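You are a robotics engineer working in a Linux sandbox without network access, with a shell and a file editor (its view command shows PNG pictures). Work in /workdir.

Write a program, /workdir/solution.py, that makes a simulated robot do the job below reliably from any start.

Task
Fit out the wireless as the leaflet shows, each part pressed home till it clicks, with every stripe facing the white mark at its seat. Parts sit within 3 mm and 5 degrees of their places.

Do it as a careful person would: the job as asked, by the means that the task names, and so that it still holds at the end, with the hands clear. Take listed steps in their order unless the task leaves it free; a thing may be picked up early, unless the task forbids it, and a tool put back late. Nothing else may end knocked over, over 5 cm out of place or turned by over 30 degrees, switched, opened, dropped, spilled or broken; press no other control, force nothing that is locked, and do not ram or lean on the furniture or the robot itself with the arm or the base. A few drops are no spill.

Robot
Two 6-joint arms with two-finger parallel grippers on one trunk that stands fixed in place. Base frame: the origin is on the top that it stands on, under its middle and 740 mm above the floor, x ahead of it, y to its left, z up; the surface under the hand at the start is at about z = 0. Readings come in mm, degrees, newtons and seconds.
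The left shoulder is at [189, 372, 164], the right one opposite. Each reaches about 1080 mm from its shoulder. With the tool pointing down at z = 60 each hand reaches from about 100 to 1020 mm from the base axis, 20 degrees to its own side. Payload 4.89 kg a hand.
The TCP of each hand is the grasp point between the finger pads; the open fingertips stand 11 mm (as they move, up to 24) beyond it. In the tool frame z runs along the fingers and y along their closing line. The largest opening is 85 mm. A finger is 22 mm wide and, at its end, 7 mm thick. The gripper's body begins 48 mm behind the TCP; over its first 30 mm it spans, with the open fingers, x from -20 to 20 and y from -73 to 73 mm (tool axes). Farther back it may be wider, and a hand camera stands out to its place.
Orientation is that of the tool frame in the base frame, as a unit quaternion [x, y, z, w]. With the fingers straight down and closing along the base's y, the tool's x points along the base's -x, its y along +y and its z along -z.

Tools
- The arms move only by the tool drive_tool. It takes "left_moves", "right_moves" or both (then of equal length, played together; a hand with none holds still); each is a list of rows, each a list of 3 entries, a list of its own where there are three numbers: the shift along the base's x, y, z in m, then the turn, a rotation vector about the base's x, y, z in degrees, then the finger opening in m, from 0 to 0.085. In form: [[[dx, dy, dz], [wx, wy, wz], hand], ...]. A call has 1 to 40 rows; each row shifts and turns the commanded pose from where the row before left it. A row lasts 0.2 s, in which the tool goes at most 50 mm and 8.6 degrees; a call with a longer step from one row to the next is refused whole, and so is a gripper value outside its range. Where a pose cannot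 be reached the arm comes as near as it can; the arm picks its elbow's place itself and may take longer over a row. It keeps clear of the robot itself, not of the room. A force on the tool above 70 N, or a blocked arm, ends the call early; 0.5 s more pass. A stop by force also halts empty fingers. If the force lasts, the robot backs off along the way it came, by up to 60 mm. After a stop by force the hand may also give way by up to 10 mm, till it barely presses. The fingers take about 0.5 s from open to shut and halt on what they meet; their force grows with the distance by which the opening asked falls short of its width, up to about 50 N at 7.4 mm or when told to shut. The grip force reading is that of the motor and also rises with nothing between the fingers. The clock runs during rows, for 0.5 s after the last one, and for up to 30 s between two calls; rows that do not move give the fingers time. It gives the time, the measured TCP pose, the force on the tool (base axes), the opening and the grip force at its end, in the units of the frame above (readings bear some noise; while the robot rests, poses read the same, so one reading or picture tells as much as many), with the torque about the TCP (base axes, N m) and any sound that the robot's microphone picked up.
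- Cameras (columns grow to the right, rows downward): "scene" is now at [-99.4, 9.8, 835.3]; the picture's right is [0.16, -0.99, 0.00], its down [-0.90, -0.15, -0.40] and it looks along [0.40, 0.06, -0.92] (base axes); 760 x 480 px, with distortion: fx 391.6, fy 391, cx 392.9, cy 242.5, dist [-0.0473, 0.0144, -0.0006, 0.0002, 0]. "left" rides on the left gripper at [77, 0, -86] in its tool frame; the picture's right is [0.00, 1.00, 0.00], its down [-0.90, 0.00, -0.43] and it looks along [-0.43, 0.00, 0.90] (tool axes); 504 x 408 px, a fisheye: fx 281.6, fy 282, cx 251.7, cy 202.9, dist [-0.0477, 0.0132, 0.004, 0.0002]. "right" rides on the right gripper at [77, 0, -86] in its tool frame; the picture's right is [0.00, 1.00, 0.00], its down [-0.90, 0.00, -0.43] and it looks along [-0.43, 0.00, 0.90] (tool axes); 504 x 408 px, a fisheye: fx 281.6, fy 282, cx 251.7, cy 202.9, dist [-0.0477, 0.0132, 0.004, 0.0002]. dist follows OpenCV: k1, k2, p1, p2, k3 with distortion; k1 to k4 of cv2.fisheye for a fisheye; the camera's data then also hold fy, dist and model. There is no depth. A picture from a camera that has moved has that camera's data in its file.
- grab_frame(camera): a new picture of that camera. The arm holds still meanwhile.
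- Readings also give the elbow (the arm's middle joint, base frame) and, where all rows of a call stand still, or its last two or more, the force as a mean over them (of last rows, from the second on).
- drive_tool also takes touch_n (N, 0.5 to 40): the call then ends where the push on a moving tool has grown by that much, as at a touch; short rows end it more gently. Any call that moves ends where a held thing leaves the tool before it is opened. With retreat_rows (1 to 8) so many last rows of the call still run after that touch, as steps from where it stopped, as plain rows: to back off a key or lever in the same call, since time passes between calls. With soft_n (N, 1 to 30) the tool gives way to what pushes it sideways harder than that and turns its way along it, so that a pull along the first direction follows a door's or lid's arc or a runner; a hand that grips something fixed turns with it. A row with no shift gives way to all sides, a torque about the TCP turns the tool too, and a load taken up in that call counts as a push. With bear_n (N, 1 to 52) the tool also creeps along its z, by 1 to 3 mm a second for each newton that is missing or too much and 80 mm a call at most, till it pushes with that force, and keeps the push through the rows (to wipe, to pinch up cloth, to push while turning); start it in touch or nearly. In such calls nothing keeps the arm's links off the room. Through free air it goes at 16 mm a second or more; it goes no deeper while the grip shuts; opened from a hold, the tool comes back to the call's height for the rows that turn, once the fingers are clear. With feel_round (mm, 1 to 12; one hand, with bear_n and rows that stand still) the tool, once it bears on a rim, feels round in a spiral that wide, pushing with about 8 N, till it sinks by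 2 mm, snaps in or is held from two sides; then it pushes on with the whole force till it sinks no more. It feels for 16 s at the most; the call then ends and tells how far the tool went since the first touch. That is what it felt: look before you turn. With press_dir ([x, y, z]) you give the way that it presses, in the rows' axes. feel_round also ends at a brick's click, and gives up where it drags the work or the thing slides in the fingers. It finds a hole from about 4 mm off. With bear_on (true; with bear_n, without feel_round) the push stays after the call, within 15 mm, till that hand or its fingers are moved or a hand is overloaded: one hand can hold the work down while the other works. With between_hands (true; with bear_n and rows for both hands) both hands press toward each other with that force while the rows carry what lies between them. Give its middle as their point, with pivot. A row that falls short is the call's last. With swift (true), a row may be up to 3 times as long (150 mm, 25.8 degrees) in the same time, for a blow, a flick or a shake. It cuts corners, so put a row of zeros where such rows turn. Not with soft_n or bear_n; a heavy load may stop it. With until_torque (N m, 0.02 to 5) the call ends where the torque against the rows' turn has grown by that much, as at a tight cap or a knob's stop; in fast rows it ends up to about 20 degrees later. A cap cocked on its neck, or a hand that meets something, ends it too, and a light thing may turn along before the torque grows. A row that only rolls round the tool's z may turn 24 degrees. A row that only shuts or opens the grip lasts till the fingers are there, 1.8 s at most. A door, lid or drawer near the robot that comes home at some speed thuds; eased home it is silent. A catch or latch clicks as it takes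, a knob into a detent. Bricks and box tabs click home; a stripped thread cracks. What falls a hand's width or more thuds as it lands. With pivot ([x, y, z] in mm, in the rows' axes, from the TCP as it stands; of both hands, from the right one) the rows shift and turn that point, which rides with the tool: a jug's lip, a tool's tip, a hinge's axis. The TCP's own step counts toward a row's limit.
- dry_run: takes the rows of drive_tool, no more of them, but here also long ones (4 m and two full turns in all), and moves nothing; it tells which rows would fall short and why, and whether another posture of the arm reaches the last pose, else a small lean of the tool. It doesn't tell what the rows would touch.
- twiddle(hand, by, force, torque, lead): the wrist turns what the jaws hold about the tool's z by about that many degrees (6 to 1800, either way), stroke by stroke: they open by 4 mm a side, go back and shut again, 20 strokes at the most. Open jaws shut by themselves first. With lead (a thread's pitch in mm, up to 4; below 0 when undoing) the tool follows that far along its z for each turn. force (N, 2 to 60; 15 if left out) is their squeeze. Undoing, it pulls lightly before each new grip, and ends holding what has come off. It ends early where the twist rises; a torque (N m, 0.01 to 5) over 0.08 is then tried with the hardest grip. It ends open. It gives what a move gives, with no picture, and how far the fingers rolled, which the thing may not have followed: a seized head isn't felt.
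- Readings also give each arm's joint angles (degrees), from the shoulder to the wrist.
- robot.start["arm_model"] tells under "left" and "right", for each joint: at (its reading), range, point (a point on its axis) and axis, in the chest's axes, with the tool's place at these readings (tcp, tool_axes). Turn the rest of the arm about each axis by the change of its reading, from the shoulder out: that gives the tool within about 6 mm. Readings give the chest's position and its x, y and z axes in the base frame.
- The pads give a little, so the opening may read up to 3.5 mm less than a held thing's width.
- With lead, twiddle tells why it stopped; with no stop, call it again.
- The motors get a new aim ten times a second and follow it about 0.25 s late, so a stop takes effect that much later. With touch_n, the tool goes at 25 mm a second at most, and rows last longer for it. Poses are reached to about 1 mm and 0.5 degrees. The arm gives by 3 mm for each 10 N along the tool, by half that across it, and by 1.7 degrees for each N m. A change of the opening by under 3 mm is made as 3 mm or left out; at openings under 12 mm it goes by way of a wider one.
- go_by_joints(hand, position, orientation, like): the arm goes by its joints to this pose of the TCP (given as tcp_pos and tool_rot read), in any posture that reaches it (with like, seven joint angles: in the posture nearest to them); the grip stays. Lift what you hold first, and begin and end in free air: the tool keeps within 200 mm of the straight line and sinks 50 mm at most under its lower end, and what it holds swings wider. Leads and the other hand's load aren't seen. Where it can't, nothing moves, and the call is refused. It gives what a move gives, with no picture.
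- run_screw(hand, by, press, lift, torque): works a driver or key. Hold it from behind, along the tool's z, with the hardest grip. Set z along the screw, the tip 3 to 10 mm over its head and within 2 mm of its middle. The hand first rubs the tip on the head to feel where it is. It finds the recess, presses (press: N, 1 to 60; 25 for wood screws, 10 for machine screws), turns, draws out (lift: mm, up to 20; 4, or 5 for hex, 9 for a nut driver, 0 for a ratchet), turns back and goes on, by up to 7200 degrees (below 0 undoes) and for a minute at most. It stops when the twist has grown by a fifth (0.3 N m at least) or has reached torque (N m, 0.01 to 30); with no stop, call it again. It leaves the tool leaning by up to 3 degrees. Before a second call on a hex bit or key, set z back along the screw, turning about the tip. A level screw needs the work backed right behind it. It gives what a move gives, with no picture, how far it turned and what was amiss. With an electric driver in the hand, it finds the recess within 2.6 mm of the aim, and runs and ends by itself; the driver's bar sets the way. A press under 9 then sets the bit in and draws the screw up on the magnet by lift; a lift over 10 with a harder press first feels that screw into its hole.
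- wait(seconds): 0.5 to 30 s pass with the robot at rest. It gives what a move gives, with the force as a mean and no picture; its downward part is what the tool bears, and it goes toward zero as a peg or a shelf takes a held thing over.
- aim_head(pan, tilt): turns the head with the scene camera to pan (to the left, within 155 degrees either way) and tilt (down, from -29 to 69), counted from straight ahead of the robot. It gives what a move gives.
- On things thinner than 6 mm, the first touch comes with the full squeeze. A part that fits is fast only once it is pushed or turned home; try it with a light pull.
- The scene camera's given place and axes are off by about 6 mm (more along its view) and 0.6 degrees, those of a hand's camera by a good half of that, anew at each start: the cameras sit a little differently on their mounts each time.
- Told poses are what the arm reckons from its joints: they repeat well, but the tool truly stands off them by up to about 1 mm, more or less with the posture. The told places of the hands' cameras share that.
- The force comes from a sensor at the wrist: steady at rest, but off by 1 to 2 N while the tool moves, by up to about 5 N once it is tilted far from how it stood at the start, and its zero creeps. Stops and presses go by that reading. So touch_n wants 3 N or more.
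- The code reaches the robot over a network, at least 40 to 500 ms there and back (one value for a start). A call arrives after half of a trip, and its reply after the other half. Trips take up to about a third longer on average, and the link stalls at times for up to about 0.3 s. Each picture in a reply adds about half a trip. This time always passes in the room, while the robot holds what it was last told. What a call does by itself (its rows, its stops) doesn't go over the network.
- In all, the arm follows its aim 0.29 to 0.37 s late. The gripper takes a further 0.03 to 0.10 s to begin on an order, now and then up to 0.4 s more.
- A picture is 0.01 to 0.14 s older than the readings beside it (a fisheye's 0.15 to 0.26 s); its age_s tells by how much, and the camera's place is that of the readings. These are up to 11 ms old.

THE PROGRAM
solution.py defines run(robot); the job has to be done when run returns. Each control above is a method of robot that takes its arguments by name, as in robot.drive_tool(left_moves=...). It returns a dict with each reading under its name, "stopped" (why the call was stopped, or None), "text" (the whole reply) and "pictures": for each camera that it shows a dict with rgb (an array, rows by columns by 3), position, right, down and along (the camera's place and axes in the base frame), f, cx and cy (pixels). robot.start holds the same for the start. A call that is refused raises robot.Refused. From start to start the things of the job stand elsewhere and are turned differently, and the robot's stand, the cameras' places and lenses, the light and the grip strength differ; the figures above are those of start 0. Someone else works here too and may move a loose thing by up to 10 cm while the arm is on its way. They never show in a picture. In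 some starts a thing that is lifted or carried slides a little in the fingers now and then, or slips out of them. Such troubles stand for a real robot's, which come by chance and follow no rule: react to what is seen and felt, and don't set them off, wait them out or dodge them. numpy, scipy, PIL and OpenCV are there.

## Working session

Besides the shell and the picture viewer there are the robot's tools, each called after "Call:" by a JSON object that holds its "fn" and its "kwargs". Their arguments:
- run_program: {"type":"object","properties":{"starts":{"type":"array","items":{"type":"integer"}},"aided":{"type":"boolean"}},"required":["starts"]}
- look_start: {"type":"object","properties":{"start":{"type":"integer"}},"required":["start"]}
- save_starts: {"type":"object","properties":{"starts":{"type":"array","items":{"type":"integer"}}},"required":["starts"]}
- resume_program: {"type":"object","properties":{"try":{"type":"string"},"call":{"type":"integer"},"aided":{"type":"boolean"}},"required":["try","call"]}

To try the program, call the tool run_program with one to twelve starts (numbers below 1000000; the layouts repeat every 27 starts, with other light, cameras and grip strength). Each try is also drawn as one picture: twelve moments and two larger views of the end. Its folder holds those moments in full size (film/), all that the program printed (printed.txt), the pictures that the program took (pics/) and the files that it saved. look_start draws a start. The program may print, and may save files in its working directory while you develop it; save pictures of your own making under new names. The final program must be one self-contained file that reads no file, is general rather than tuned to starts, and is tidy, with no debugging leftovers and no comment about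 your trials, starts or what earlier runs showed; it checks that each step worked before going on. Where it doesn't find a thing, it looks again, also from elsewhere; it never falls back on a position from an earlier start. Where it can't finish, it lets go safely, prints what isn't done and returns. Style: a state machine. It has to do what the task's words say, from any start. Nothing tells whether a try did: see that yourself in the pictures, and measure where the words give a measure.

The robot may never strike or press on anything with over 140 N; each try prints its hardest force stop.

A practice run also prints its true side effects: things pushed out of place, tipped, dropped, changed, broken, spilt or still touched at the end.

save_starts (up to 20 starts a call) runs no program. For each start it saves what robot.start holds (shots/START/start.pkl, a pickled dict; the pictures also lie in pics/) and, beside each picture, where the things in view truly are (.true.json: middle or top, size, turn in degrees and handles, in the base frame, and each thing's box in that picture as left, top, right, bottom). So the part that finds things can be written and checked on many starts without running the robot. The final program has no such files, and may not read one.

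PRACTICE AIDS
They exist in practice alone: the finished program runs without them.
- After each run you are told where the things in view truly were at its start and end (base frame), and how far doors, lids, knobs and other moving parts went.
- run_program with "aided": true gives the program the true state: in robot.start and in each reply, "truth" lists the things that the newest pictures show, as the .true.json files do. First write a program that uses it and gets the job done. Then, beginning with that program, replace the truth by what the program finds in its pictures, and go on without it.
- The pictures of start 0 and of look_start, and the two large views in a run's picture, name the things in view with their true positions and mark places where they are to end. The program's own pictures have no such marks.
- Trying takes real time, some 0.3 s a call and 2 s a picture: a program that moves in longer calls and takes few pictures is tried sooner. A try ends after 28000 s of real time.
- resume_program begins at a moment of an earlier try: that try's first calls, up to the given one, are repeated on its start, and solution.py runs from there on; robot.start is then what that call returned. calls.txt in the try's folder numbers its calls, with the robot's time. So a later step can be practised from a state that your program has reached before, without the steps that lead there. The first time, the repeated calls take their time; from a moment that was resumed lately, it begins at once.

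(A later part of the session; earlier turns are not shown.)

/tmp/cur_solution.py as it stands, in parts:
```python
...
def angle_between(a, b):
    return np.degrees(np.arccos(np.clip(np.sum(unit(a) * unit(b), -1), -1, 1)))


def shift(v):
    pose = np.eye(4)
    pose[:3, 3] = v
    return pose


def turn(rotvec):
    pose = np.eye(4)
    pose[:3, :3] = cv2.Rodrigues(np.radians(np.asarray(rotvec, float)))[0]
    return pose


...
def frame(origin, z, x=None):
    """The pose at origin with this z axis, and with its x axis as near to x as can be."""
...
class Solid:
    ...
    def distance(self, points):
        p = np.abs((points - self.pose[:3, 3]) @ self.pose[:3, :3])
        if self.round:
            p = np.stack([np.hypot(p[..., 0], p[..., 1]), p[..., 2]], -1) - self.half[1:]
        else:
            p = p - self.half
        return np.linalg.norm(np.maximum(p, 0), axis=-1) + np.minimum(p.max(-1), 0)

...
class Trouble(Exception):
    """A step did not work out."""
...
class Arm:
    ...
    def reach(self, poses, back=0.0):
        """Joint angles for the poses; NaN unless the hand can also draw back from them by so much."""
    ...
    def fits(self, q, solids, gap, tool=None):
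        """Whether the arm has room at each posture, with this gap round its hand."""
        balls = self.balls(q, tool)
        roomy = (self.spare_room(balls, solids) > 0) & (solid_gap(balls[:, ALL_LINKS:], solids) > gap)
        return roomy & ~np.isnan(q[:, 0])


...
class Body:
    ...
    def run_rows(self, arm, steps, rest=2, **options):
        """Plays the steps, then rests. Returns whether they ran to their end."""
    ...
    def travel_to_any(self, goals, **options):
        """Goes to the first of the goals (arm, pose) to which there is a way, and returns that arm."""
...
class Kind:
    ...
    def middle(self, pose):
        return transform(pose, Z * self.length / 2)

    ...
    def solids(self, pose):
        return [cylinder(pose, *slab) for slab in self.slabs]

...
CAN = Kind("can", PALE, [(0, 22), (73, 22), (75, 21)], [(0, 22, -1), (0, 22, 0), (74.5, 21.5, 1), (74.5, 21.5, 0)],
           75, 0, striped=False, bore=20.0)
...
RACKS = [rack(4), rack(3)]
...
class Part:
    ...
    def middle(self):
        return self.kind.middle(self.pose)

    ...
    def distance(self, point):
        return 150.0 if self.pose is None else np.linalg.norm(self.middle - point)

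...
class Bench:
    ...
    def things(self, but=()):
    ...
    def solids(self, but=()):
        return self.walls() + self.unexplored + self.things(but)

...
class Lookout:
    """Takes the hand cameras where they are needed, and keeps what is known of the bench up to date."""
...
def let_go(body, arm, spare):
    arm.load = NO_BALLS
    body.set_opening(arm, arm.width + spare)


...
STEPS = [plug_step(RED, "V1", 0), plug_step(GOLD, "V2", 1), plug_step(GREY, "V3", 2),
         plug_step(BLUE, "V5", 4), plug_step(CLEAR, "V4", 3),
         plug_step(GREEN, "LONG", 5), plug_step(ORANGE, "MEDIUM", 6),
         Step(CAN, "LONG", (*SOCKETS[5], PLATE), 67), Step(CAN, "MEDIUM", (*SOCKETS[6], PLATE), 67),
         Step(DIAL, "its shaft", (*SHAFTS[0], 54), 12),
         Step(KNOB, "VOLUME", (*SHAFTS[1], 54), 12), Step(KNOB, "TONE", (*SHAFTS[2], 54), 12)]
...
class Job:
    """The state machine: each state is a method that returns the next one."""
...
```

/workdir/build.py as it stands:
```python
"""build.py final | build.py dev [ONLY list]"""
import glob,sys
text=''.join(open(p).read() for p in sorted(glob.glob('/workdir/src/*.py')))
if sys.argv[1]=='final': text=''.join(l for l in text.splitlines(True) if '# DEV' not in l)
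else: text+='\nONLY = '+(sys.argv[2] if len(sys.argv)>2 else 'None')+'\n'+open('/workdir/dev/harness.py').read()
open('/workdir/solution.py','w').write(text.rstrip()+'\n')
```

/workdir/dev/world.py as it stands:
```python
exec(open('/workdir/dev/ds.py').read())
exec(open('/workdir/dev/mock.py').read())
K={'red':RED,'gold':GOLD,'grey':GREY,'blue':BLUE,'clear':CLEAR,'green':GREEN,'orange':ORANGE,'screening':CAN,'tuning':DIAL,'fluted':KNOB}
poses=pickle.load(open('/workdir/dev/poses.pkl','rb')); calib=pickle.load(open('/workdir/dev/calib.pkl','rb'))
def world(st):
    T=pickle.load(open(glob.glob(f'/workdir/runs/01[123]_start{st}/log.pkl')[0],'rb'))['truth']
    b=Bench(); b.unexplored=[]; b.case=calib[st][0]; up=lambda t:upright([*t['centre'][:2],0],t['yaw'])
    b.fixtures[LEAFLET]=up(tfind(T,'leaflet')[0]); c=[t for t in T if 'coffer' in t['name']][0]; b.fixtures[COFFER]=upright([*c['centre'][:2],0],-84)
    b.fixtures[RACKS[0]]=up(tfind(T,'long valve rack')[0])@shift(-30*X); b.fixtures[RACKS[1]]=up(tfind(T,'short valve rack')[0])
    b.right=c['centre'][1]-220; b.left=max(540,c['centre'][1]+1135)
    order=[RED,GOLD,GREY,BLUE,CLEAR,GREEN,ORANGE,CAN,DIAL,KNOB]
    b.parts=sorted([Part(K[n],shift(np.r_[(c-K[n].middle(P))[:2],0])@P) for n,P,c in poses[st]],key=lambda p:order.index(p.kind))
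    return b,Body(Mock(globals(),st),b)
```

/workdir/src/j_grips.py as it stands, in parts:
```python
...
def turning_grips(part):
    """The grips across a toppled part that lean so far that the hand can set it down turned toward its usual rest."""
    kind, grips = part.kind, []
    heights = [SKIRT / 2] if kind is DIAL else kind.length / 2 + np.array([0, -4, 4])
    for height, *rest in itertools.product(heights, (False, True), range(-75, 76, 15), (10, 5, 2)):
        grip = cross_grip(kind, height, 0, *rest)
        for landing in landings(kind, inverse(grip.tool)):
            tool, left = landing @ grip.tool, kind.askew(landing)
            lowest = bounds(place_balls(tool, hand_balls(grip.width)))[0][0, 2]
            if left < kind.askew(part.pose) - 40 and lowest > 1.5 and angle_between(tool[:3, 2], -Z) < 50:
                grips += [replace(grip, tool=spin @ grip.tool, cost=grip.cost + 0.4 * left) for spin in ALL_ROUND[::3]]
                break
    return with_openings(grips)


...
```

```bash
cd /workdir && sed -i 's/cost=grip.cost + 0.4 \* left)/cost=grip.cost + left)/' src/j_grips.py && cat > dev/force.py <<'EOF'
rng = np.random.default_rng(ST)
job.to_do = [STEPS[i] for i in (int(rng.choice([0, 1, 2, 3, 4])), 5, 7, 9, 10, 11)]
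dropped = []
def drop(job=job, rng=rng):
    Job.now = 'drop'
    body, hold, b = job.body, job.hold, job.bench; arm, kind = hold.arm, hold.kind
    mode = rng.choice(['tilt', 'tilt', 'tilt', 'case'] if not kind.lies else ['case', 'rack', 'tilt'] if kind is CAN else ['case', 'case', 'rack', 'part'])
    goals = []
    for _ in range(60):
        pose = arm.pose.copy()
        if mode == 'tilt':
            pose = shift([*rng.uniform([220, -300], [480, 300]), 90]) @ turn(Z * rng.uniform(-180, 180)) @ frame(0 * Z, -Z) @ turn(Y * rng.choice([-1, 1]) * rng.uniform(55, 80))
            if min(s.distance(pose[:3, 3] * [1, 1, 0] + 15 * Z) for s in b.things()) < 60: continue
        elif mode == 'case': pose = b.case @ shift([*rng.uniform([-130, -70], [130, 70]), 130]) @ turn(Z * rng.uniform(-180, 180)) @ frame(0 * Z, -Z)
        elif mode == 'rack': pose = b.fixtures[RACKS[rng.integers(2)]] @ shift([*rng.uniform([-70, -35], [70, 35]), 90]) @ turn(Z * rng.uniform(-180, 180)) @ frame(0 * Z, -Z)
        elif mode == 'part':
            p = rng.choice([p for p in b.parts if p.pose is not None]); pose = shift(p.middle * [1, 1, 0] + [*rng.uniform(-15, 15, 2), 100]) @ turn(Z * rng.uniform(-180, 180)) @ frame(0 * Z, -Z)
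        q = arm.reach(pose)
        if arm.fits(q, b.solids(), 15)[0]: goals.append((arm, pose))
    if goals: body.travel_to_any(iter(goals))
    let_go(body, arm, 30); body.run_rows(arm, [], rest=4)
    raise Trouble(f'FORCED DROP {kind.name} {mode} {np.round(kind.middle(hold.place))}')
_carry = Job.carry_on
def carry_on(self, drop=drop, dropped=dropped, _carry=_carry):
    if self.step in dropped or self.only_moving or self.step.fetches: return _carry(self)
    dropped.append(self.step); return drop
Job.carry_on = carry_on
_ff = Lookout.find_fallen
def ff(self, part, views, area, _ff=_ff):
    _ff(self, part, views, area)
    name = {'can': 'screening can', 'dial': 'tuning dial', 'knob': 'fluted knob'}.get(part.kind.name, part.kind.name)
    print('   FALLEN', part.kind.name, None if part.pose is None else (np.round(part.middle), round(angle_between(part.pose[:3, 2], Z)), part.astray, part.toppled), 'TRUE', [(t['centre'], t['tilt']) for t in Job.truth if t['name'] == name])
Lookout.find_fallen = ff
_fin = Job.finish
def fin(self, _fin=_fin, todo=list(job.to_do)):
    self.done += [s for s in STEPS if s not in todo]; return _fin(self)
Job.finish = fin
Job.plan_ahead = lambda self: self.next_step
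EOF
python3 build.py dev && python3 dev/mocktest.py "[0,7]" && cat dev/summ.py
```

```text
0 t953 cpu25 [] ['gold valve:pass_to_top:the gold valve is not plainly seen in the hand', 'grey valve:pass_back', 'orange coil:pass_back']
7 t927 cpu22 [] ['dial:lay_down', 'can:lay_down', 'clear valve:lay_down', 'green coil:pass_to_top:the green coil is not plainly seen in the hand', 'can:pass_to_top:the can is not plainly seen in the hand']
{'plan_ahead': (2, 0.72, 0.0), 'next_step': (29, 0.0, 0.0), 'approach': (27, 0.44, 9.3), 'grasp': (27, 0.15, 8.4), 'pass_to_top': (23, 0.25, 17.8), 'measure': (20, 0.24, 17.2), 'come_over_seat': (26, 0.29, 7.4), 'lower': (24, 0.0, 2.0), 'press': (24, 0.0, 4.2), 'inspect': (24, 0.19, 5.5), 'recover': (3, 0.0, 1.2), 'find_in_hand': (6, 0.33, 16.1), 'pass_back': (2, 1.0, 17.8), 'finish': (2, 0.0, 1.0), 'lay_down': (3, 0.88, 10.4)}
import sys,glob,re
for d in sorted(sum([glob.glob(f'/workdir/runs/{a}*') for a in sys.argv[1:]],[])):
    print('==',d.split('/')[-1]); line=''; n='0'; last=None
    for l in open(d+'/trace.txt'):
        l=l.rstrip()
        m=re.match(r'\[(\d+)s cpu\d+ #(\d+)\] (\w+) ?(.*)',l)
        if m:
            n=m[2]
            if m[3]=='next_step':
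                if line: print(line)
                line=f'{m[4][:6]:6s} #{n}'; last=None
            elif m[3] in('pass_back','lay_down','search','tamp','find_in_hand'): line+=' '+m[3].upper()
        elif l.startswith('stripes'): x=re.search(r'expected (\S+) seen (\S+) (\S+)',l); line+=f' s{x[3]}' if float(x[3])<.6 or abs(float(x[2])-float(x[1]))>8 else ' s'
        elif l.startswith('key '): pass
        elif l.startswith('keymid'): line+=' K'+l.split()[1]
        elif l.startswith('  sight'): line+=' v'+l.split()[1] if float(l.split()[1])<.55 else ''
        elif 'TEXT' in l or 'torque grew' in l or l.startswith('cwd'): pass
        elif l.startswith('skirt'): line+=' sk'+re.sub(r' +',' ',l[5:])
        elif l.startswith('  refit'): line+=' r'+l.split()[1] if float(l.split()[1])<.55 else ''
        elif l.startswith('align'): line+=' a'+l.split()[1]
        elif l.startswith('felt'): line+=' felt'+re.sub(r' +',' ',l[4:])
        elif l.startswith('misfit'): line+=' m'+l.split()[1] if float(l.split()[1])>.5 else ''
        elif l.startswith('touch'): line+=' h'+l.split()[2]
        elif l.startswith('  push'):
            if 'snap' in l: line+=' F'+re.findall(r'-?[\d.]+',l.split('[')[1])[2]
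        elif l.startswith('inspect ') : line+=' i'+l.split(']')[1].strip()+('/'+l.split('[')[0].split()[-1] if float(l.split('[')[0].split()[-1])<.6 else '')
        elif 'TRUTH' in l: x=list(map(float,re.findall(r'-?[\d.]+',l))); line+=f' T{x[3]:+.0f}'+(f' OFF{x[:3]} tilt{x[4]}' if max(map(abs,x[:2]))>2 or abs(x[2])>1.1 or x[4]>1 else '')
        elif l!=last: line+=f' |#{n} '+l.strip()[:120]+'|'; last=l
    print(line)
```

Call:
{"fn": "run_program", "kwargs": {"starts": [53,54,55,56,57,58], "aided": true}}

```text
start 53: the program ran to its end; ended at 1332 s after 581 calls; force stops 0; side effects: none; picture: runs/025_start53/film.png
truly, at the start (base frame, mm): wireless case middle [344.0, -156.0, 33.0], turned -93.0 degrees; red valve middle [171.0, -110.0, 15.0], turned 3.0 degrees; gold valve middle [364.0, 84.0, 15.0], turned 176.0 degrees; grey valve middle [86.0, 204.0, 18.0], turned 58.0 degrees; clear valve middle [353.0, -379.0, 19.0], turned 62.0 degrees; blue valve middle [213.0, -348.0, 17.0], turned 132.0 degrees; green coil middle [346.0, 222.0, 15.0], turned 148.0 degrees; screening can middle [461.0, 217.0, 22.0], turned -110.0 degrees; orange coil middle [453.0, -471.0, 15.0], turned -36.0 degrees; screening can middle [227.0, -645.0, 22.0], turned 168.0 degrees; fluted knob middle [450.0, 93.0, 9.0], turned 169.0 degrees; fluted knob middle [175.0, -254.0, 9.0], turned -72.0 degrees; tuning dial middle [434.0, -566.0, 11.0], turned 119.0 degrees; wireless leaflet middle [602.0, -113.0, 133.0], turned -95.0 degrees; short valve rack middle [259.0, -453.0, 11.0], turned -93.0 degrees; coffer lid middle [646.0, -625.0, 59.0], turned to -0.0 degrees (shut 0.0, open 100.0)
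truly, at the end (base frame, mm): wireless case middle [343.0, -157.0, 33.0], turned -93.0 degrees; red valve middle [171.0, -110.0, 15.0], turned 3.0 degrees; gold valve middle [364.0, 84.0, 15.0], turned 176.0 degrees; grey valve middle [86.0, 204.0, 18.0], turned 58.0 degrees; clear valve middle [353.0, -379.0, 19.0], turned 62.0 degrees; blue valve middle [390.0, -280.0, 102.0], turned -93.0 degrees; screening can middle [309.0, -36.0, 88.0], turned -2.0 degrees; orange coil middle [453.0, -471.0, 15.0], turned -36.0 degrees; screening can middle [227.0, -645.0, 22.0], turned 168.0 degrees; fluted knob middle [301.0, -95.0, 63.0], turned 108.0 degrees; fluted knob middle [296.0, -215.0, 63.0], turned -94.0 degrees; tuning dial middle [303.0, -155.0, 65.0], turned -92.0 degrees; wireless leaflet middle [602.0, -113.0, 133.0], turned -95.0 degrees; short valve rack middle [259.0, -453.0, 11.0], turned -93.0 degrees; long valve rack middle [163.0, 137.0, 11.0], turned -103.0 degrees
truly, parts that move: coffer lid turns from 0 (shut) to 100 (open) degrees: -0 at the start, -0 to -0 on the way, -0 at the end
end 1331.2 cpu 105 MB 236

start 54: the program ran to its end; ended at 1352 s after 606 calls; force stops 0; side effects: none; picture: runs/025_start54/film.png
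truly, at the start (base frame, mm): wireless case middle [336.0, 135.0, 33.0], turned -90.0 degrees; red valve middle [195.0, 508.0, 15.0], turned 22.0 degrees; gold valve middle [320.0, 346.0, 15.0], turned 13.0 degrees; grey valve middle [267.0, 610.0, 21.0], turned 56.0 degrees; clear valve middle [426.0, -360.0, 19.0], turned 66.0 degrees; blue valve middle [149.0, 164.0, 17.0], turned -154.0 degrees; green coil middle [401.0, 453.0, 15.0], turned 109.0 degrees; screening can middle [171.0, 269.0, 22.0], turned 114.0 degrees; orange coil middle [391.0, -251.0, 15.0], turned -88.0 degrees; screening can middle [417.0, -163.0, 22.0], turned 108.0 degrees; fluted knob middle [157.0, 353.0, 9.0], turned -176.0 degrees; fluted knob middle [139.0, -44.0, 9.0], turned 81.0 degrees; tuning dial middle [118.0, -276.0, 11.0], turned 154.0 degrees; stall preserve middle [491.0, 1026.0, 53.0], turned -91.0 degrees; wireless leaflet middle [606.0, 204.0, 133.0], turned -97.0 degrees; short valve rack middle [266.0, -165.0, 11.0], turned -90.0 degrees
truly, at the end (base frame, mm): wireless case middle [342.0, 138.0, 33.0], turned -92.0 degrees; red valve middle [195.0, 508.0, 15.0], turned 22.0 degrees; gold valve middle [396.0, 196.0, 101.0], turned -91.0 degrees; grey valve middle [268.0, 609.0, 21.0], turned 59.0 degrees; clear valve middle [426.0, -360.0, 19.0], turned 66.0 degrees; blue valve middle [149.0, 164.0, 17.0], turned -154.0 degrees; screening can middle [305.0, 258.0, 89.0], turned 89.0 degrees; orange coil middle [391.0, -251.0, 15.0], turned -88.0 degrees; screening can middle [417.0, -163.0, 22.0], turned 108.0 degrees; fluted knob middle [295.0, 79.0, 63.0], turned 167.0 degrees; fluted knob middle [279.0, 48.0, 59.0], turned 65.0 degrees; tuning dial middle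 [302.0, 139.0, 65.0], turned -92.0 degrees; wireless leaflet middle [606.0, 204.0, 133.0], turned -97.0 degrees; short valve rack middle [266.0, -165.0, 11.0], turned -90.0 degrees; long valve rack middle [267.0, 450.0, 11.0], turned -90.0 degrees
truly, parts that move: coffer lid turns from 0 (shut) to 100 (open) degrees: -0 at the start, -0 to -0 on the way, -0 at the end
end 1351.5 cpu 160 MB 269

start 55: the program ran to its end; ended at 1198 s after 531 calls; force stops 0; side effects: none; picture: runs/025_start55/film.png
truly, at the start (base frame, mm): wireless case middle [297.0, -67.0, 33.0], turned -28.0 degrees; red valve middle [152.0, 254.0, 15.0], turned -33.0 degrees; gold valve middle [253.0, 173.0, 15.0], turned -10.0 degrees; grey valve middle [425.0, 308.0, 18.0], turned 108.0 degrees; clear valve middle [292.0, -509.0, 19.0], turned -67.0 degrees; blue valve middle [324.0, -448.0, 17.0], turned 23.0 degrees; green coil middle [469.0, 252.0, 16.0], turned 26.0 degrees; screening can middle [330.0, 196.0, 22.0], turned 152.0 degrees; orange coil middle [390.0, -350.0, 15.0], turned 48.0 degrees; screening can middle [399.0, -280.0, 22.0], turned 152.0 degrees; fluted knob middle [286.0, 371.0, 9.0], turned -68.0 degrees; fluted knob middle [443.0, -473.0, 9.0], turned -3.0 degrees; tuning dial middle [532.0, -309.0, 11.0], turned -52.0 degrees; wireless leaflet middle [622.0, -36.0, 133.0], turned -88.0 degrees; long valve rack middle [208.0, 226.0, 11.0], turned -90.0 degrees; coffer lid middle [645.0, -525.0, 59.0], turned to -0.0 degrees (shut 0.0, open 100.0)
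truly, at the end (base frame, mm): wireless case middle [308.0, -69.0, 33.0], turned -27.0 degrees; red valve middle [152.0, 254.0, 15.0], turned -33.0 degrees; gold valve middle [253.0, 173.0, 15.0], turned -10.0 degrees; grey valve middle [425.0, 308.0, 18.0], turned 108.0 degrees; clear valve middle [385.0, -50.0, 107.0], turned -28.0 degrees; blue valve middle [324.0, -448.0, 17.0], turned 23.0 degrees; screening can middle [183.0, -49.0, 89.0], turned 13.0 degrees; orange coil middle [390.0, -350.0, 15.0], turned 48.0 degrees; screening can middle [399.0, -280.0, 22.0], turned 152.0 degrees; fluted knob middle [383.0, -115.0, 59.0], turned -146.0 degrees; fluted knob middle [341.0, -136.0, 63.0], turned 6.0 degrees; tuning dial middle [290.0, -104.0, 65.0], turned -28.0 degrees; wireless leaflet middle [622.0, -36.0, 133.0], turned -88.0 degrees; short valve rack middle [227.0, -404.0, 11.0], turned -54.0 degrees; long valve rack middle [208.0, 226.0, 11.0], turned -90.0 degrees
truly, parts that move: coffer lid turns from 0 (shut) to 100 (open) degrees: -0 at the start, -0 to -0 on the way, -0 at the end
end 1197.5 cpu 89 MB 237

start 56: the program ran to its end; ended at 1250 s after 577 calls; force stops 0; side effects: none; picture: runs/025_start56/film.png
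truly, at the start (base frame, mm): wireless case middle [361.0, 107.0, 33.0], turned -93.0 degrees; red valve middle [204.0, 486.0, 15.0], turned -123.0 degrees; gold valve middle [182.0, 300.0, 15.0], turned -38.0 degrees; grey valve middle [246.0, 637.0, 18.0], turned 129.0 degrees; clear valve middle [192.0, -124.0, 19.0], turned -13.0 degrees; blue valve middle [179.0, -34.0, 17.0], turned -98.0 degrees; green coil middle [408.0, 362.0, 15.0], turned -44.0 degrees; screening can middle [468.0, 540.0, 22.0], turned 44.0 degrees; orange coil middle [391.0, -149.0, 15.0], turned 2.0 degrees; screening can middle [268.0, -343.0, 22.0], turned 158.0 degrees; fluted knob middle [372.0, 451.0, 9.0], turned -107.0 degrees; fluted knob middle [479.0, -185.0, 9.0], turned 137.0 degrees; tuning dial middle [158.0, -256.0, 11.0], turned 16.0 degrees; wireless leaflet middle [590.0, 98.0, 133.0], turned -92.0 degrees; long valve rack middle [275.0, 501.0, 11.0], turned -90.0 degrees; coffer lid middle [645.0, -325.0, 59.0], turned to -0.0 degrees (shut 0.0, open 100.0)
truly, at the end (base frame, mm): wireless case middle [360.0, 107.0, 33.0], turned -93.0 degrees; gold valve middle [416.0, 164.0, 101.0], turned -93.0 degrees; grey valve middle [246.0, 637.0, 18.0], turned 129.0 degrees; clear valve middle [192.0, -124.0, 19.0], turned -13.0 degrees; blue valve middle [179.0, -34.0, 17.0], turned -98.0 degrees; screening can middle [327.0, 229.0, 88.0], turned -3.0 degrees; orange coil middle [391.0, -149.0, 15.0], turned 2.0 degrees; screening can middle [292.0, -288.0, 22.0], turned 68.0 degrees; fluted knob middle [319.0, 169.0, 63.0], turned 66.0 degrees; fluted knob middle [312.0, 50.0, 63.0], turned 160.0 degrees; tuning dial middle [320.0, 109.0, 65.0], turned -94.0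 degrees; short valve rack middle [266.0, -165.0, 11.0], turned -90.0 degrees; wireless leaflet middle [590.0, 98.0, 133.0], turned -92.0 degrees; long valve rack middle [275.0, 501.0, 11.0], turned -90.0 degrees
truly, parts that move: coffer lid turns from 0 (shut) to 100 (open) degrees: -0 at the start, -0 to -0 on the way, -0 at the end
end 1249.4 cpu 111 MB 236

start 57: the program ran to its end; ended at 1256 s after 539 calls; force stops 0; side effects: none; picture: runs/025_start57/film.png
truly, at the start (base frame, mm): wireless case middle [352.0, -151.0, 33.0], turned -92.0 degrees; red valve middle [365.0, 79.0, 15.0], turned -130.0 degrees; gold valve middle [383.0, 245.0, 15.0], turned 73.0 degrees; grey valve middle [169.0, -7.0, 18.0], turned 125.0 degrees; clear valve middle [322.0, -546.0, 19.0], turned -4.0 degrees; blue valve middle [499.0, -221.0, 17.0], turned 22.0 degrees; green coil middle [166.0, 87.0, 15.0], turned -173.0 degrees; screening can middle [149.0, 240.0, 22.0], turned -102.0 degrees; orange coil middle [137.0, -277.0, 15.0], turned -20.0 degrees; screening can middle [187.0, -629.0, 22.0], turned -105.0 degrees; fluted knob middle [101.0, 55.0, 9.0], turned -12.0 degrees; fluted knob middle [398.0, -351.0, 9.0], turned 82.0 degrees; tuning dial middle [365.0, -448.0, 11.0], turned 122.0 degrees; coffer lid middle [646.0, -625.0, 59.0], turned to -0.0 degrees (shut 0.0, open 100.0); wireless leaflet middle [625.0, -165.0, 133.0], turned -90.0 degrees; spares coffer middle [646.0, -625.0, 28.0], turned -84.0 degrees
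truly, at the end (base frame, mm): wireless case middle [349.0, -151.0, 33.0], turned -92.0 degrees; red valve middle [405.0, -33.0, 97.0], turned -92.0 degrees; gold valve middle [383.0, 245.0, 15.0], turned 73.0 degrees; grey valve middle [169.0, -7.0, 18.0], turned 125.0 degrees; clear valve middle [328.0, -549.0, 19.0], turned -23.0 degrees; blue valve middle [499.0, -221.0, 17.0], turned 22.0 degrees; screening can middle [313.0, -30.0, 88.0], turned -173.0 degrees; orange coil middle [137.0, -277.0, 15.0], turned -20.0 degrees; screening can middle [187.0, -629.0, 22.0], turned -105.0 degrees; fluted knob middle [306.0, -89.0, 63.0], turned -34.0 degrees; fluted knob middle [302.0, -209.0, 63.0], turned 65.0 degrees; tuning dial middle [309.0, -149.0, 65.0], turned -92.0 degrees; wireless leaflet middle [625.0, -165.0, 133.0], turned -90.0 degrees; short valve rack middle [265.0, -465.0, 11.0], turned -90.0 degrees; long valve rack middle [266.0, 150.0, 11.0], turned -90.0 degrees
truly, parts that move: coffer lid turns from 0 (shut) to 100 (open) degrees: -0 at the start, -0 to -0 on the way, -0 at the end
end 1255.4 cpu 114 MB 242

start 58: the program ran to its end; ended at 1556 s after 665 calls; force stops 0; side effects: none; picture: runs/025_start58/film.png
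truly, at the start (base frame, mm): wireless case middle [308.0, 97.0, 33.0], turned 9.0 degrees; red valve middle [271.0, 273.0, 15.0], turned 46.0 degrees; gold valve middle [491.0, 320.0, 15.0], turned 134.0 degrees; grey valve middle [193.0, 604.0, 18.0], turned 141.0 degrees; clear valve middle [335.0, -294.0, 19.0], turned -97.0 degrees; blue valve middle [96.0, -171.0, 17.0], turned -158.0 degrees; green coil middle [334.0, 447.0, 15.0], turned -29.0 degrees; screening can middle [413.0, 334.0, 22.0], turned 143.0 degrees; orange coil middle [428.0, -350.0, 15.0], turned -14.0 degrees; screening can middle [407.0, -73.0, 22.0], turned 4.0 degrees; fluted knob middle [462.0, 420.0, 9.0], turned 31.0 degrees; fluted knob middle [417.0, -133.0, 9.0], turned -143.0 degrees; tuning dial middle [429.0, -214.0, 11.0], turned 68.0 degrees; wireless leaflet middle [626.0, 116.0, 133.0], turned -91.0 degrees; long valve rack middle [232.0, 472.0, 11.0], turned -98.0 degrees; coffer lid middle [645.0, -325.0, 59.0], turned to -0.0 degrees (shut 0.0, open 100.0)
truly, at the end (base frame, mm): wireless case middle [308.0, 98.0, 33.0], turned 9.0 degrees; red valve middle [271.0, 273.0, 15.0], turned 46.0 degrees; gold valve middle [491.0, 320.0, 15.0], turned 134.0 degrees; grey valve middle [300.0, 149.0, 104.0], turned 8.0 degrees; clear valve middle [335.0, -294.0, 19.0], turned -97.0 degrees; blue valve middle [96.0, -171.0, 17.0], turned -158.0 degrees; screening can middle [413.0, 334.0, 22.0], turned 143.0 degrees; orange coil middle [428.0, -350.0, 15.0], turned -14.0 degrees; screening can middle [195.0, 40.0, 88.0], turned 102.0 degrees; fluted knob middle [374.0, 63.0, 63.0], turned 2.0 degrees; fluted knob middle [255.0, 44.0, 63.0], turned 51.0 degrees; tuning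 dial middle [314.0, 58.0, 65.0], turned 9.0 degrees; wireless leaflet middle [626.0, 116.0, 133.0], turned -91.0 degrees; short valve rack middle [143.0, -139.0, 11.0], turned -94.0 degrees; long valve rack middle [232.0, 472.0, 11.0], turned -98.0 degrees
truly, parts that move: coffer lid turns from 0 (shut) to 100 (open) degrees: -0 at the start, -0 to -0 on the way, -0 at the end
end 1555.3 cpu 169 MB 263
```

```bash
cd /workdir; python3 dev/summ.py 025 | cut -c1-1100
```

```text
== 025_start53
blue v #18 |#19 drop: FORCED DROP blue valve case [ 306. -234.  130.]| SEARCH |#20 fallen [ 307. -233.   68.] 0.83 -> [ 307. -233.   68.] 0.79 1| |#20 FALLEN blue valve (array([ 307., -233.,   68.]), 88, np.True_, np.False_) TRUE [([307.0, -233.0, 68.0], 87)]| s PASS_BACK s h1.1 K-0.6 F27. i0.6 T+0
green  #46 |#47 drop: FORCED DROP green coil rack [139.  36.  77.]| SEARCH |#48 fallen [151. -40.  15.] 0.78 -> [150. -40.  16.] 0.74 3| |#48 FALLEN green coil (array([150., -40.,  16.]), 93, np.False_, np.False_) TRUE [([151.0, -40.0, 16.0], 93)]| s h1.9 K0.6 F32.5 i0.8 T+1
can    #66 |#68 drop: FORCED DROP can rack [ 274. -415.   79.]| SEARCH |#69 fallen [ 268. -427.   44.] 0.88 -> [ 267. -425.   44.] 0.83 1| |#69 FALLEN can (array([ 267., -425.,   44.]), 89, np.True_, np.False_) TRUE [([268.0, -426.0, 45.0], 89), ([227.0, -645.0, 2| LAY_DOWN r0.16 FIND_IN_HAND |#81 found 0.94 52| |#84 pass_to_top: the hands can't meet| LAY_DOWN h1.0 F29.2 i0.0 T+91
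dial   #95 |#96 drop: FORCED DROP dial tilt [288. 180.  81.]| SEARCH |#97 fallen [292. 229.  10.] 0.62 -> [292. 229.  11.] 0.73 1| |#97 FALLEN dial (array([292., 229.,  10.]), 0, np.False_, np.False_) TRUE [([293.0, 229.0, 11.0], 0)]| h1.0 sk 2.2 [-0.2 -0.6 2. ] a-0.1 F37.7 i0.1 T+0
knob   #110 r0.5 |#111 drop: FORCED DROP knob case [ 415. -115.  110.]| SEARCH |#112 fallen [449.  94.   8.] 1.0 -> [449.  94.   7.] 0.99 2| |#112 FALLEN knob (array([449.,  94.,   9.]), 0, np.False_, np.False_) TRUE [([450.0, 93.0, 9.0], 0), ([473.0, -131.0, 9.0], 1| h0.8 F34.8 i0.0 T-158
knob   #124 |#124 approach: the knob is not where it was| SEARCH |#128 drop: FORCED DROP knob tilt [275. 155.  80.]| SEARCH |#129 fallen [271. 150.  11.] 1.15 -> [270. 150.  10.] 1.08 178| |#129 FALLEN knob (array([270., 150.,  10.]), 178, np.True_, np.True_) TRUE [([301.0, -95.0, 63.0], 0), ([271.0, 149.0, 9.0], | LAY_DOWN SEARCH |#138 fallen [409. 284.  13.] 1.15 -> [409. 284.  13.] 1.13 88| |#138 FALLEN knob (array([409., 284.,  13.]), 88, np.True_, np.True_) TRUE [([301.0, -95.0, 63.0], 0), ([409.0, 284.0, 13.0], | LAY_DOWN |#147 SHORT right hand out of reach, approached as far as the arm can: row 2 (row 2: the arm would meet the robot's body; shor| SEARCH |#147 fallen [370. 252.   8.] 1.0 -> [370. 252.   7.] 0.99 1| |#147 FALLEN knob (array([370., 252.,   9.]), 0, np.False_, np.False_) TRUE [([301.0, -95.0, 63.0], 0), ([371.0, 252.0, 9.0], | h1.1 F33. i0.0 T-1
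       #159
== 025_start54
gold v #17 |#18 drop: FORCED DROP gold valve case [266. 152. 111.]| SEARCH |#19 fallen [268. 143.  65.] 0.83 -> [268. 143.  66.] 0.83 0| |#19 FALLEN gold valve (array([268., 143.,  66.]), 91, np.True_, np.False_) TRUE [([268.0, 143.0, 65.0], 91)]| s h1.5 K1.0 F23.6 i0.4 T+0
green  #37 |#38 drop: FORCED DROP green coil case [289. 202. 118.]| SEARCH |#39 fallen [205. 226.  18.] 0.68 -> [204. 225.  17.] 0.63 5| |#39 FALLEN green coil (array([204., 225.,  16.]), 93, np.False_, np.False_) TRUE [([203.0, 225.0, 16.0], 93)]| LAY_DOWN s h2.2 K-0.1 F38.9 i-0.3 T+0
can    #59 |#61 drop: FORCED DROP can tilt [170. 272.  92.]| SEARCH |#62 fallen [140. 308.  22.] 0.95 -> [140. 307.  22.] 0.9 0| |#62 FALLEN can (array([140., 307.,  22.]), 90, np.False_, np.False_) TRUE [([140.0, 307.0, 22.0], 90), ([417.0, -163.0, 22.0| h0.8 F31.6 i0.0 T+50
dial   #81 |#81 approach: no free way for the left arm| |#82 grasp: the fingers missed the dial| |#83 approach: no free way for the left arm| |#84 SHORT left hand out of reach, approached as far as the arm can: row 1 (row 1: the arm would meet the other arm; short by| |#84 grasp: the fingers missed the dial| |#85 drop: FORCED DROP dial case [310. 132. 107.]| SEARCH |#86 fallen [319. 137.  71.] 0.71 -> [320. 137.  70.] 0.79 17| |#86 FALLEN dial (array([320., 137.,  70.]), 17, np.True_, np.False_) TRUE [([320.0, 137.0, 69.0], 21)]| LAY_DOWN SEARCH |#95 fallen [411. 390.  11.] 0.84 -> [411. 390.  12.] 0.78 0| |#95 FALLEN dial (array([411., 390.,  10.]), 0, np.False_, np.False_) TRUE [([411.0, 390.0, 11.0], 0)]| h10.0 h1.6 sk 3.1 [-1. 0.7 6.6] a0.3 F35.1 i-0.1 T+0
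knob   #109 |#110 drop: FORCED DROP knob tilt [185. 363.  73.]| SEARCH |#111 fallen [201. 397.   7.] 1.0 -> [201. 396.   8.] 0.98 2| |#111 FALLEN knob (array([201., 396.,   9.]), 0, np.False_, np.False_) TRUE [([201.0, 396.0, 9.0], 0), ([139.0, -44.0, 9.0], 0| h8.5 h0.9 F34.5 i0.0 T-105
knob   #123 |#124 drop: FORCED DROP knob case [268.  56. 111.]| SEARCH |#125 fallen [291. 195.  61.] 0.98 -> [291. 194.  64.] 0.8 101| |#125 fallen [268.  57.  58.] 0.87 -> [267.  57.  59.] 0.72 103| |#125 fallen [ 268. -164.   36.] 0.6 -> [ 266. -163.   34.] 0.56 96| |#125 FALLEN knob None TRUE [([290.0, 195.0, 63.0], 0), ([267.0, 57.0, 59.0], 0)]| SEARCH |#138 fallen [ 263. -225.   34.] 0.67 -> [ 267. -225.   33.] 0.52 89| |#138 fallen [ 264. -163.   33.] 0.6 -> [ 266. -164.   33.] 0.56 86| |#138 fallen [-42. 619.  12.] 0.42 -> [-47. 621.  14.] 0.34 103| |#138 FALLEN knob None TRUE [([290.0, 195.0, 63.0], 0), ([267.0, 57.0, 59.0], 0)]| |#138 search: the knob was not found| SEARCH |#159 SHORT right hand out of reach, approached as far as the arm can: row 24 (row 24: the arm would meet the other arm; short| |#159 fallen [291. 195.  62.] 0.99 -> [291. 195.  62.] 0.82 2| |#159 FALLEN knob (array([291., 195.,  62.]), 2, np.True_, np.False_) TRUE [([290.0, 195.0, 63.0], 0), ([267.0, 57.0, 59.0], 0| |#168 HEARD pop, pop, thud 1305.0| h14.0 h14.0 felt 6.6 [-0.1 -1.5] TAMP F37.2 i0.0 T-101
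       #171
== 025_start55
clear  #18 |#19 drop: FORCED DROP clear valve part [ 471. -475.   86.]| SEARCH |#20 fallen [ 321. -443.   20.] 0.7 -> [ 320. -445.   19.] 0.62 2| |#20 FALLEN clear valve (array([ 320., -445.,   19.]), 85, np.False_, np.False_) TRUE [([594.0, -429.0, 19.0], 85)]| |#27 approach: the clear valve is not where it was| SEARCH |#29 fallen [-6. -3. 34.] 0.82 -> [-51.  -3.  19.] 0.0 0| |#29 fallen [ 547. -111.   79.] 0.6 -> [ 554. -117.  107.] 0.15 80| |#29 fallen [ 547. -117.   91.] 0.59 -> [ 547. -117.  147.] 0.0 85| |#29 FALLEN clear valve (array([ 594., -429.,   19.]), 85, np.False_, np.False_) TRUE [([594.0, -429.0, 19.0], 85)]| r0.54 s h2.1 K-1.0 F21.7 i-2.3 T-1
green  #57 |#58 drop: FORCED DROP green coil rack [201. 129.  76.]| SEARCH |#59 fallen [201. 135.  38.] 0.84 -> [201. 135.  38.] 0.74 6| |#59 FALLEN green coil (array([201., 135.,  38.]), 99, np.True_, np.False_) TRUE [([201.0, 135.0, 37.0], 92)]| s h11.4 h2.3 K-0.5 F26.6 i-0.5 T+0
can    #78 |#80 drop: FORCED DROP can rack [ 262. -458.   79.]| SEARCH |#81 fallen [ 262. -440.   45.] 0.84 -> [ 262. -439.   45.] 0.81 0| |#81 FALLEN can (array([ 262., -439.,   45.]), 90, np.True_, np.False_) TRUE [([262.0, -440.0, 45.0], 89), ([399.0, -280.0, 2| LAY_DOWN h32.1 h12.1 h12.0 felt -2.6 [ 1.4 -3.3] F28.6 i0.0 T+30
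dial   #102 |#103 grasp: the fingers missed the dial| r0.34 |#105 drop: FORCED DROP dial case [304. -55. 111.]| SEARCH |#106 fallen [302. -56.  69.] 0.86 -> [302. -56.  69.] 0.85 15| |#106 FALLEN dial (array([302., -56.,  69.]), 15, np.True_, np.False_) TRUE [([301.0, -57.0, 68.0], 19)]| h12.3 h0.9 i-1.3 T-1
knob   #118 |#119 drop: FORCED DROP knob case [240. -96. 110.]| SEARCH |#120 fallen [240. -96.  58.] 0.83 -> [240. -96.  57.] 0.85 3| |#120 FALLEN knob (array([240., -96.,  57.]), 3, np.True_, np.False_) TRUE [([286.0, 371.0, 9.0], 0), ([240.0, -96.0, 59.0], 0| h0.4 F18.7 i0.0 T+36
knob   #132 |#133 drop: FORCED DROP knob case [ 342. -110.  110.]| SEARCH |#134 fallen [223. -79.  62.] 0.92 -> [223. -78.  62.] 0.81 2| |#134 FALLEN knob (array([223., -78.,  62.]), 2, np.True_, np.False_) TRUE [([341.0, -109.0, 59.0], 0), ([223.0, -79.0, 63.0],| r0.19 |#143 HEARD pop, pop, thud 1139.8| h13.1 h12.7 felt 4.5 [ 2. -2.1] TAMP F19. i0.0 T+33
       #148
== 025_start56
gold v #17 |#18 drop: FORCED DROP gold valve rack [248. 417.  82.]| SEARCH |#19 fallen [199. 431.  14.] 0.85 -> [198. 432.  16.] 0.88 0| |#19 FALLEN gold valve (array([198., 432.,  15.]), 91, np.False_, np.False_) TRUE [([198.0, 433.0, 15.0], 91)]| s h1.1 K0.5 F26.3 i0.7 T+0
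green  #36 |#37 drop: FORCED DROP green coil part [ 236. -353.   86.]| SEARCH |#38 fallen [ 185. -381.   18.] 0.77 -> [ 184. -382.   16.] 0.72 1| |#38 FALLEN green coil (array([ 184., -382.,   16.]), 93, np.False_, np.False_) TRUE [([184.0, -383.0, 16.0], 93)]| |#47 pass_to_top: the hands can't meet| LAY_DOWN s h1.5 K-0.3 F38.4 i-0.8 T+0
can    #58 |#60 drop: FORCED DROP can case [338.  87. 119.]| SEARCH |#61 fallen [327.  84.  72.] 0.93 -> [328.  83.  74.] 0.77 1| |#61 FALLEN can (array([328.,  83.,  74.]), 91, np.True_, np.False_) TRUE [([328.0, 84.0, 73.0], 90), ([292.0, -288.0, 22.0],| LAY_DOWN h0.6 F24.8 i0.0 T+90
dial   #81 r0.46 |#82 drop: FORCED DROP dial tilt [ 415. -256.   82.]| SEARCH |#83 fallen [ 452. -290.   17.] 0.69 -> [ 454. -288.   12.] 0.75 5| |#83 FALLEN dial (array([ 454., -288.,   10.]), 0, np.False_, np.False_) TRUE [([454.0, -290.0, 11.0], 0)]| h9.6 h1.4 sk 2.4 [-0.6 -0.5 2.6] a-5.9 a-0.3 F33.6 i-1.1 T-1
knob   #98 |#99 drop: FORCED DROP knob tilt [ 420. -236.   82.]| SEARCH |#100 fallen [ 465. -449.   14.] 1.0 -> [ 464. -450.   14.] 0.89 91| |#100 FALLEN knob (array([ 464., -450.,   14.]), 91, np.True_, np.True_) TRUE [([464.0, -449.0, 13.0], 89), ([479.0, -185.0, 9| LAY_DOWN SEARCH |#108 fallen [ 479. -188.   14.] 0.91 -> [ 479. -185.    7.] 0.88 6| |#108 FALLEN knob (array([ 479., -185.,    9.]), 0, np.False_, np.False_) TRUE [([480.0, -416.0, 9.0], 0), ([479.0, -185.0, 9.| |#115 approach: the knob is not where it was| SEARCH |#117 fallen [ 480. -417.    7.] 0.99 -> [ 480. -417.    8.] 0.81 4| |#117 FALLEN knob (array([ 480., -417.,    9.]), 0, np.False_, np.False_) TRUE [([480.0, -416.0, 9.0], 0), ([479.0, -185.0, 9.| h8.1 h4.5 h4.0 TAMP F35. i0.0 T+159
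knob   #137 |#138 drop: FORCED DROP knob tilt [ 480. -187.   78.]| SEARCH |#139 fallen [ 476. -192.    8.] 1.0 -> [ 476. -192.    8.] 0.96 2| |#139 FALLEN knob (array([ 476., -192.,    9.]), 0, np.False_, np.False_) TRUE [([319.0, 169.0, 63.0], 0), ([475.0, -191.0, 9.| |#147 STOP stopped in row 5 (right hand): the held thing left the tool; the commanded pose is now the measured one 1173.2| |#147 grasp: a part slipped out of the right hand| SEARCH |#147 fallen [ 486. -195.    8.] 1.0 -> [ 486. -195.    8.] 0.96 2| |#147 FALLEN knob (array([ 486., -195.,    9.]), 0, np.False_, np.False_) TRUE [([319.0, 169.0, 63.0], 0), ([485.0, -194.0, 9.| h1.0 F29.6 i0.0 T-107
       #159
== 025_start57
red va #17 |#18 drop: FORCED DROP red valve rack [ 264. -435.   77.]| SEARCH |#19 fallen [ 308. -458.   16.] 0.79 -> [ 310. -458.   16.] 0.77 1| |#19 FALLEN red valve (array([ 310., -458.,   15.]), 91, np.False_, np.False_) TRUE [([309.0, -458.0, 15.0], 91)]| LAY_DOWN s h2.4 K0.6 F23.4 i-0.6 T+0
green  #39 |#40 drop: FORCED DROP green coil case [ 400. -156.  116.]| SEARCH |#41 fallen [ 311. -187.   66.] 0.66 -> [ 311. -187.   67.] 0.67 5| |#41 FALLEN green coil (array([ 311., -187.,   67.]), 98, np.True_, np.False_) TRUE [([310.0, -187.0, 66.0], 93)]| s h2.8 K-0.1 F32.7 i-1.4 T+0
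can    #59 |#61 drop: FORCED DROP can case [342. -89. 118.]| SEARCH |#62 fallen [352. -89.  84.] 0.93 -> [352. -89.  84.] 0.87 3| |#62 FALLEN can (array([352., -89.,  84.]), 87, np.True_, np.False_) TRUE [([351.0, -89.0, 84.0], 91), ([187.0, -629.0, 22.0]| LAY_DOWN h1.3 F18.7 i0.0 T-80
dial   #82 r0.5 |#83 drop: FORCED DROP dial tilt [452.  64.  81.]| SEARCH |#84 fallen [453.  45.  10.] 0.81 -> [454.  45.  12.] 0.65 2| |#84 FALLEN dial (array([454.,  45.,  10.]), 0, np.False_, np.False_) TRUE [([453.0, 45.0, 11.0], 0)]| h10.9 h8.8 h8.4 felt 1.0 [-2.1 -1.4] sk 1.3 [ 4.8 -6. 2.5] a2.6 a0.0 F32.4 i0.2 T+0
knob   #98 |#99 drop: FORCED DROP knob tilt [375. 144.  79.]| SEARCH |#100 fallen [344. 173.  15.] 0.99 -> [345. 173.  14.] 1.13 87| |#100 FALLEN knob (array([345., 173.,  14.]), 87, np.True_, np.True_) TRUE [([344.0, 173.0, 13.0], 89), ([398.0, -351.0, 9.0],| r0.54 LAY_DOWN SEARCH |#109 fallen [481. 356.   7.] 1.0 -> [481. 356.   8.] 0.96 1| |#109 FALLEN knob (array([481., 356.,   9.]), 0, np.False_, np.False_) TRUE [([481.0, 356.0, 9.0], 0), ([398.0, -351.0, 9.0], | h9.4 h0.9 F31.3 i0.0 T+58
knob   #121 |#122 drop: FORCED DROP knob tilt [437. 138.  77.]| SEARCH |#123 fallen [327. 191.  14.] 0.91 -> [326. 191.  14.] 1.0 91| |#123 FALLEN knob (array([326., 191.,  14.]), 91, np.True_, np.True_) TRUE [([306.0, -89.0, 63.0], 0), ([325.0, 191.0, 13.0], | LAY_DOWN SEARCH |#132 fallen [349. 389.   7.] 0.99 -> [349. 389.   9.] 0.95 3| |#132 FALLEN knob (array([349., 389.,   9.]), 0, np.False_, np.False_) TRUE [([306.0, -89.0, 63.0], 0), ([348.0, 389.0, 9.0], | h8.7 h0.6 F28.8 i0.0 T+157
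       #144
== 025_start58
grey v #18 |#19 drop: FORCED DROP grey valve case [415. 104. 131.]| SEARCH |#20 fallen [394. 131.  68.] 0.81 -> [394. 131.  69.] 0.83 0| |#20 FALLEN grey valve (array([394., 131.,  69.]), 87, np.True_, np.False_) TRUE [([394.0, 130.0, 68.0], 87)]| s h12.1 h2.8 K-0.8 F13.8 i-0.9 T-1
green  #38 |#39 drop: FORCED DROP green coil part [410. -63.  87.]| SEARCH |#40 fallen [405. -34.  34.] 0.82 -> [404. -34.  34.] 0.73 86| |#40 FALLEN green coil (array([404., -34.,  34.]), 179, np.True_, np.True_) TRUE [([404.0, -34.0, 33.0], 180)]| LAY_DOWN s m0.88 h5.1 h5.1 K-0.1 F34.7 i-0.5 T-1
can    #60 |#62 drop: FORCED DROP can case [349.  73. 117.]| SEARCH |#63 fallen [349.  59.  74.] 0.9 -> [349.  59.  73.] 0.73 0| |#63 FALLEN can (array([349.,  59.,  73.]), 90, np.True_, np.False_) TRUE [([413.0, 334.0, 22.0], 90), ([348.0, 60.0, 73.0], | LAY_DOWN h14.1 h0.1 i0.0 T+93
dial   #83 |#84 drop: FORCED DROP dial case [399.  48. 111.]| SEARCH |#85 fallen [398.  47.  65.] 0.87 -> [399.  47.  64.] 0.84 4| |#85 FALLEN dial (array([399.,  47.,  64.]), 4, np.True_, np.False_) TRUE [([399.0, 47.0, 63.0], 5)]| r0.49 h8.3 h0.1 sk 1.2 [-0.2 0.6 3.9] a-2.6 a-0.2 F43.5 i-0.5 T+0
knob   #99 |#100 drop: FORCED DROP knob tilt [ 323. -124.   79.]| SEARCH |#101 fallen [179. -84.  10.] 0.62 -> [180. -80.  13.] 0.46 77| |#101 fallen [ 175. -146.   11.] 0.6 -> [ 175. -145.   14.] 0.31 75| |#101 fallen [205. -22.  58.] 0.51 -> [200. -18.  40.] 0.36 97| |#101 FALLEN knob None TRUE [([462.0, 420.0, 9.0], 0), ([346.0, -6.0, 13.0], 90)]| SEARCH |#114 fallen [-45. 515.  11.] 0.39 -> [-53. 520.  13.] 0.25 91| |#114 fallen [-46. 642.  11.] 0.39 -> [-51. 644.  14.] 0.16 87| |#114 fallen [-48. 686.   7.] 0.35 -> [-50. 683.  10.] 0.22 91| |#114 FALLEN knob None TRUE [([462.0, 420.0, 9.0], 0),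 ([346.0, -6.0, 13.0], 90)]| |#114 search: the knob was not found| SEARCH |#131 fallen [424.  69.  76.] 0.72 -> [429.  71.  75.] 0.63 100| |#131 fallen [353.  -4.   8.] 0.51 -> [348.  -5.  10.] 0.84 88| |#131 FALLEN knob (array([348.,  -5.,  10.]), 88, np.True_, np.True_) TRUE [([462.0, 420.0, 9.0], 0), ([346.0, -6.0, 13.0], 90| |#141 grasp: a finger met something beside the knob| r0.3 LAY_DOWN SEARCH |#143 fallen [ 403. -105.    8.] 1.0 -> [ 403. -105.    9.] 0.96 1| |#143 FALLEN knob (ar
knob   #155 |#156 drop: FORCED DROP knob tilt [365. -57.  80.]| SEARCH |#157 fallen [423.  73.  79.] 0.79 -> [426.  73.  77.] 0.55 87| |#157 fallen [407.   1.  10.] 0.78 -> [407.   1.  11.] 0.85 175| |#157 FALLEN knob (array([407.,   1.,  11.]), 175, np.True_, np.True_) TRUE [([406.0, 1.0, 9.0], 180), ([255.0, 44.0, 63.0], 0| LAY_DOWN SEARCH |#170 fallen [ 381. -167.   13.] 1.08 -> [ 381. -167.   14.] 1.07 90| |#170 FALLEN knob (array([ 381., -167.,   14.]), 90, np.True_, np.True_) TRUE [([380.0, -167.0, 13.0], 89), ([255.0, 44.0, 63.| LAY_DOWN SEARCH |#179 fallen [ 412. -170.    8.] 1.0 -> [ 412. -170.    8.] 0.96 2| |#179 FALLEN knob (array([ 412., -170.,    9.]), 0, np.False_, np.False_) TRUE [([412.0, -170.0, 9.0], 0), ([255.0, 44.0, 63.0| h8.4 h0.9 F27.1 i0.0 T-7
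       #191
```

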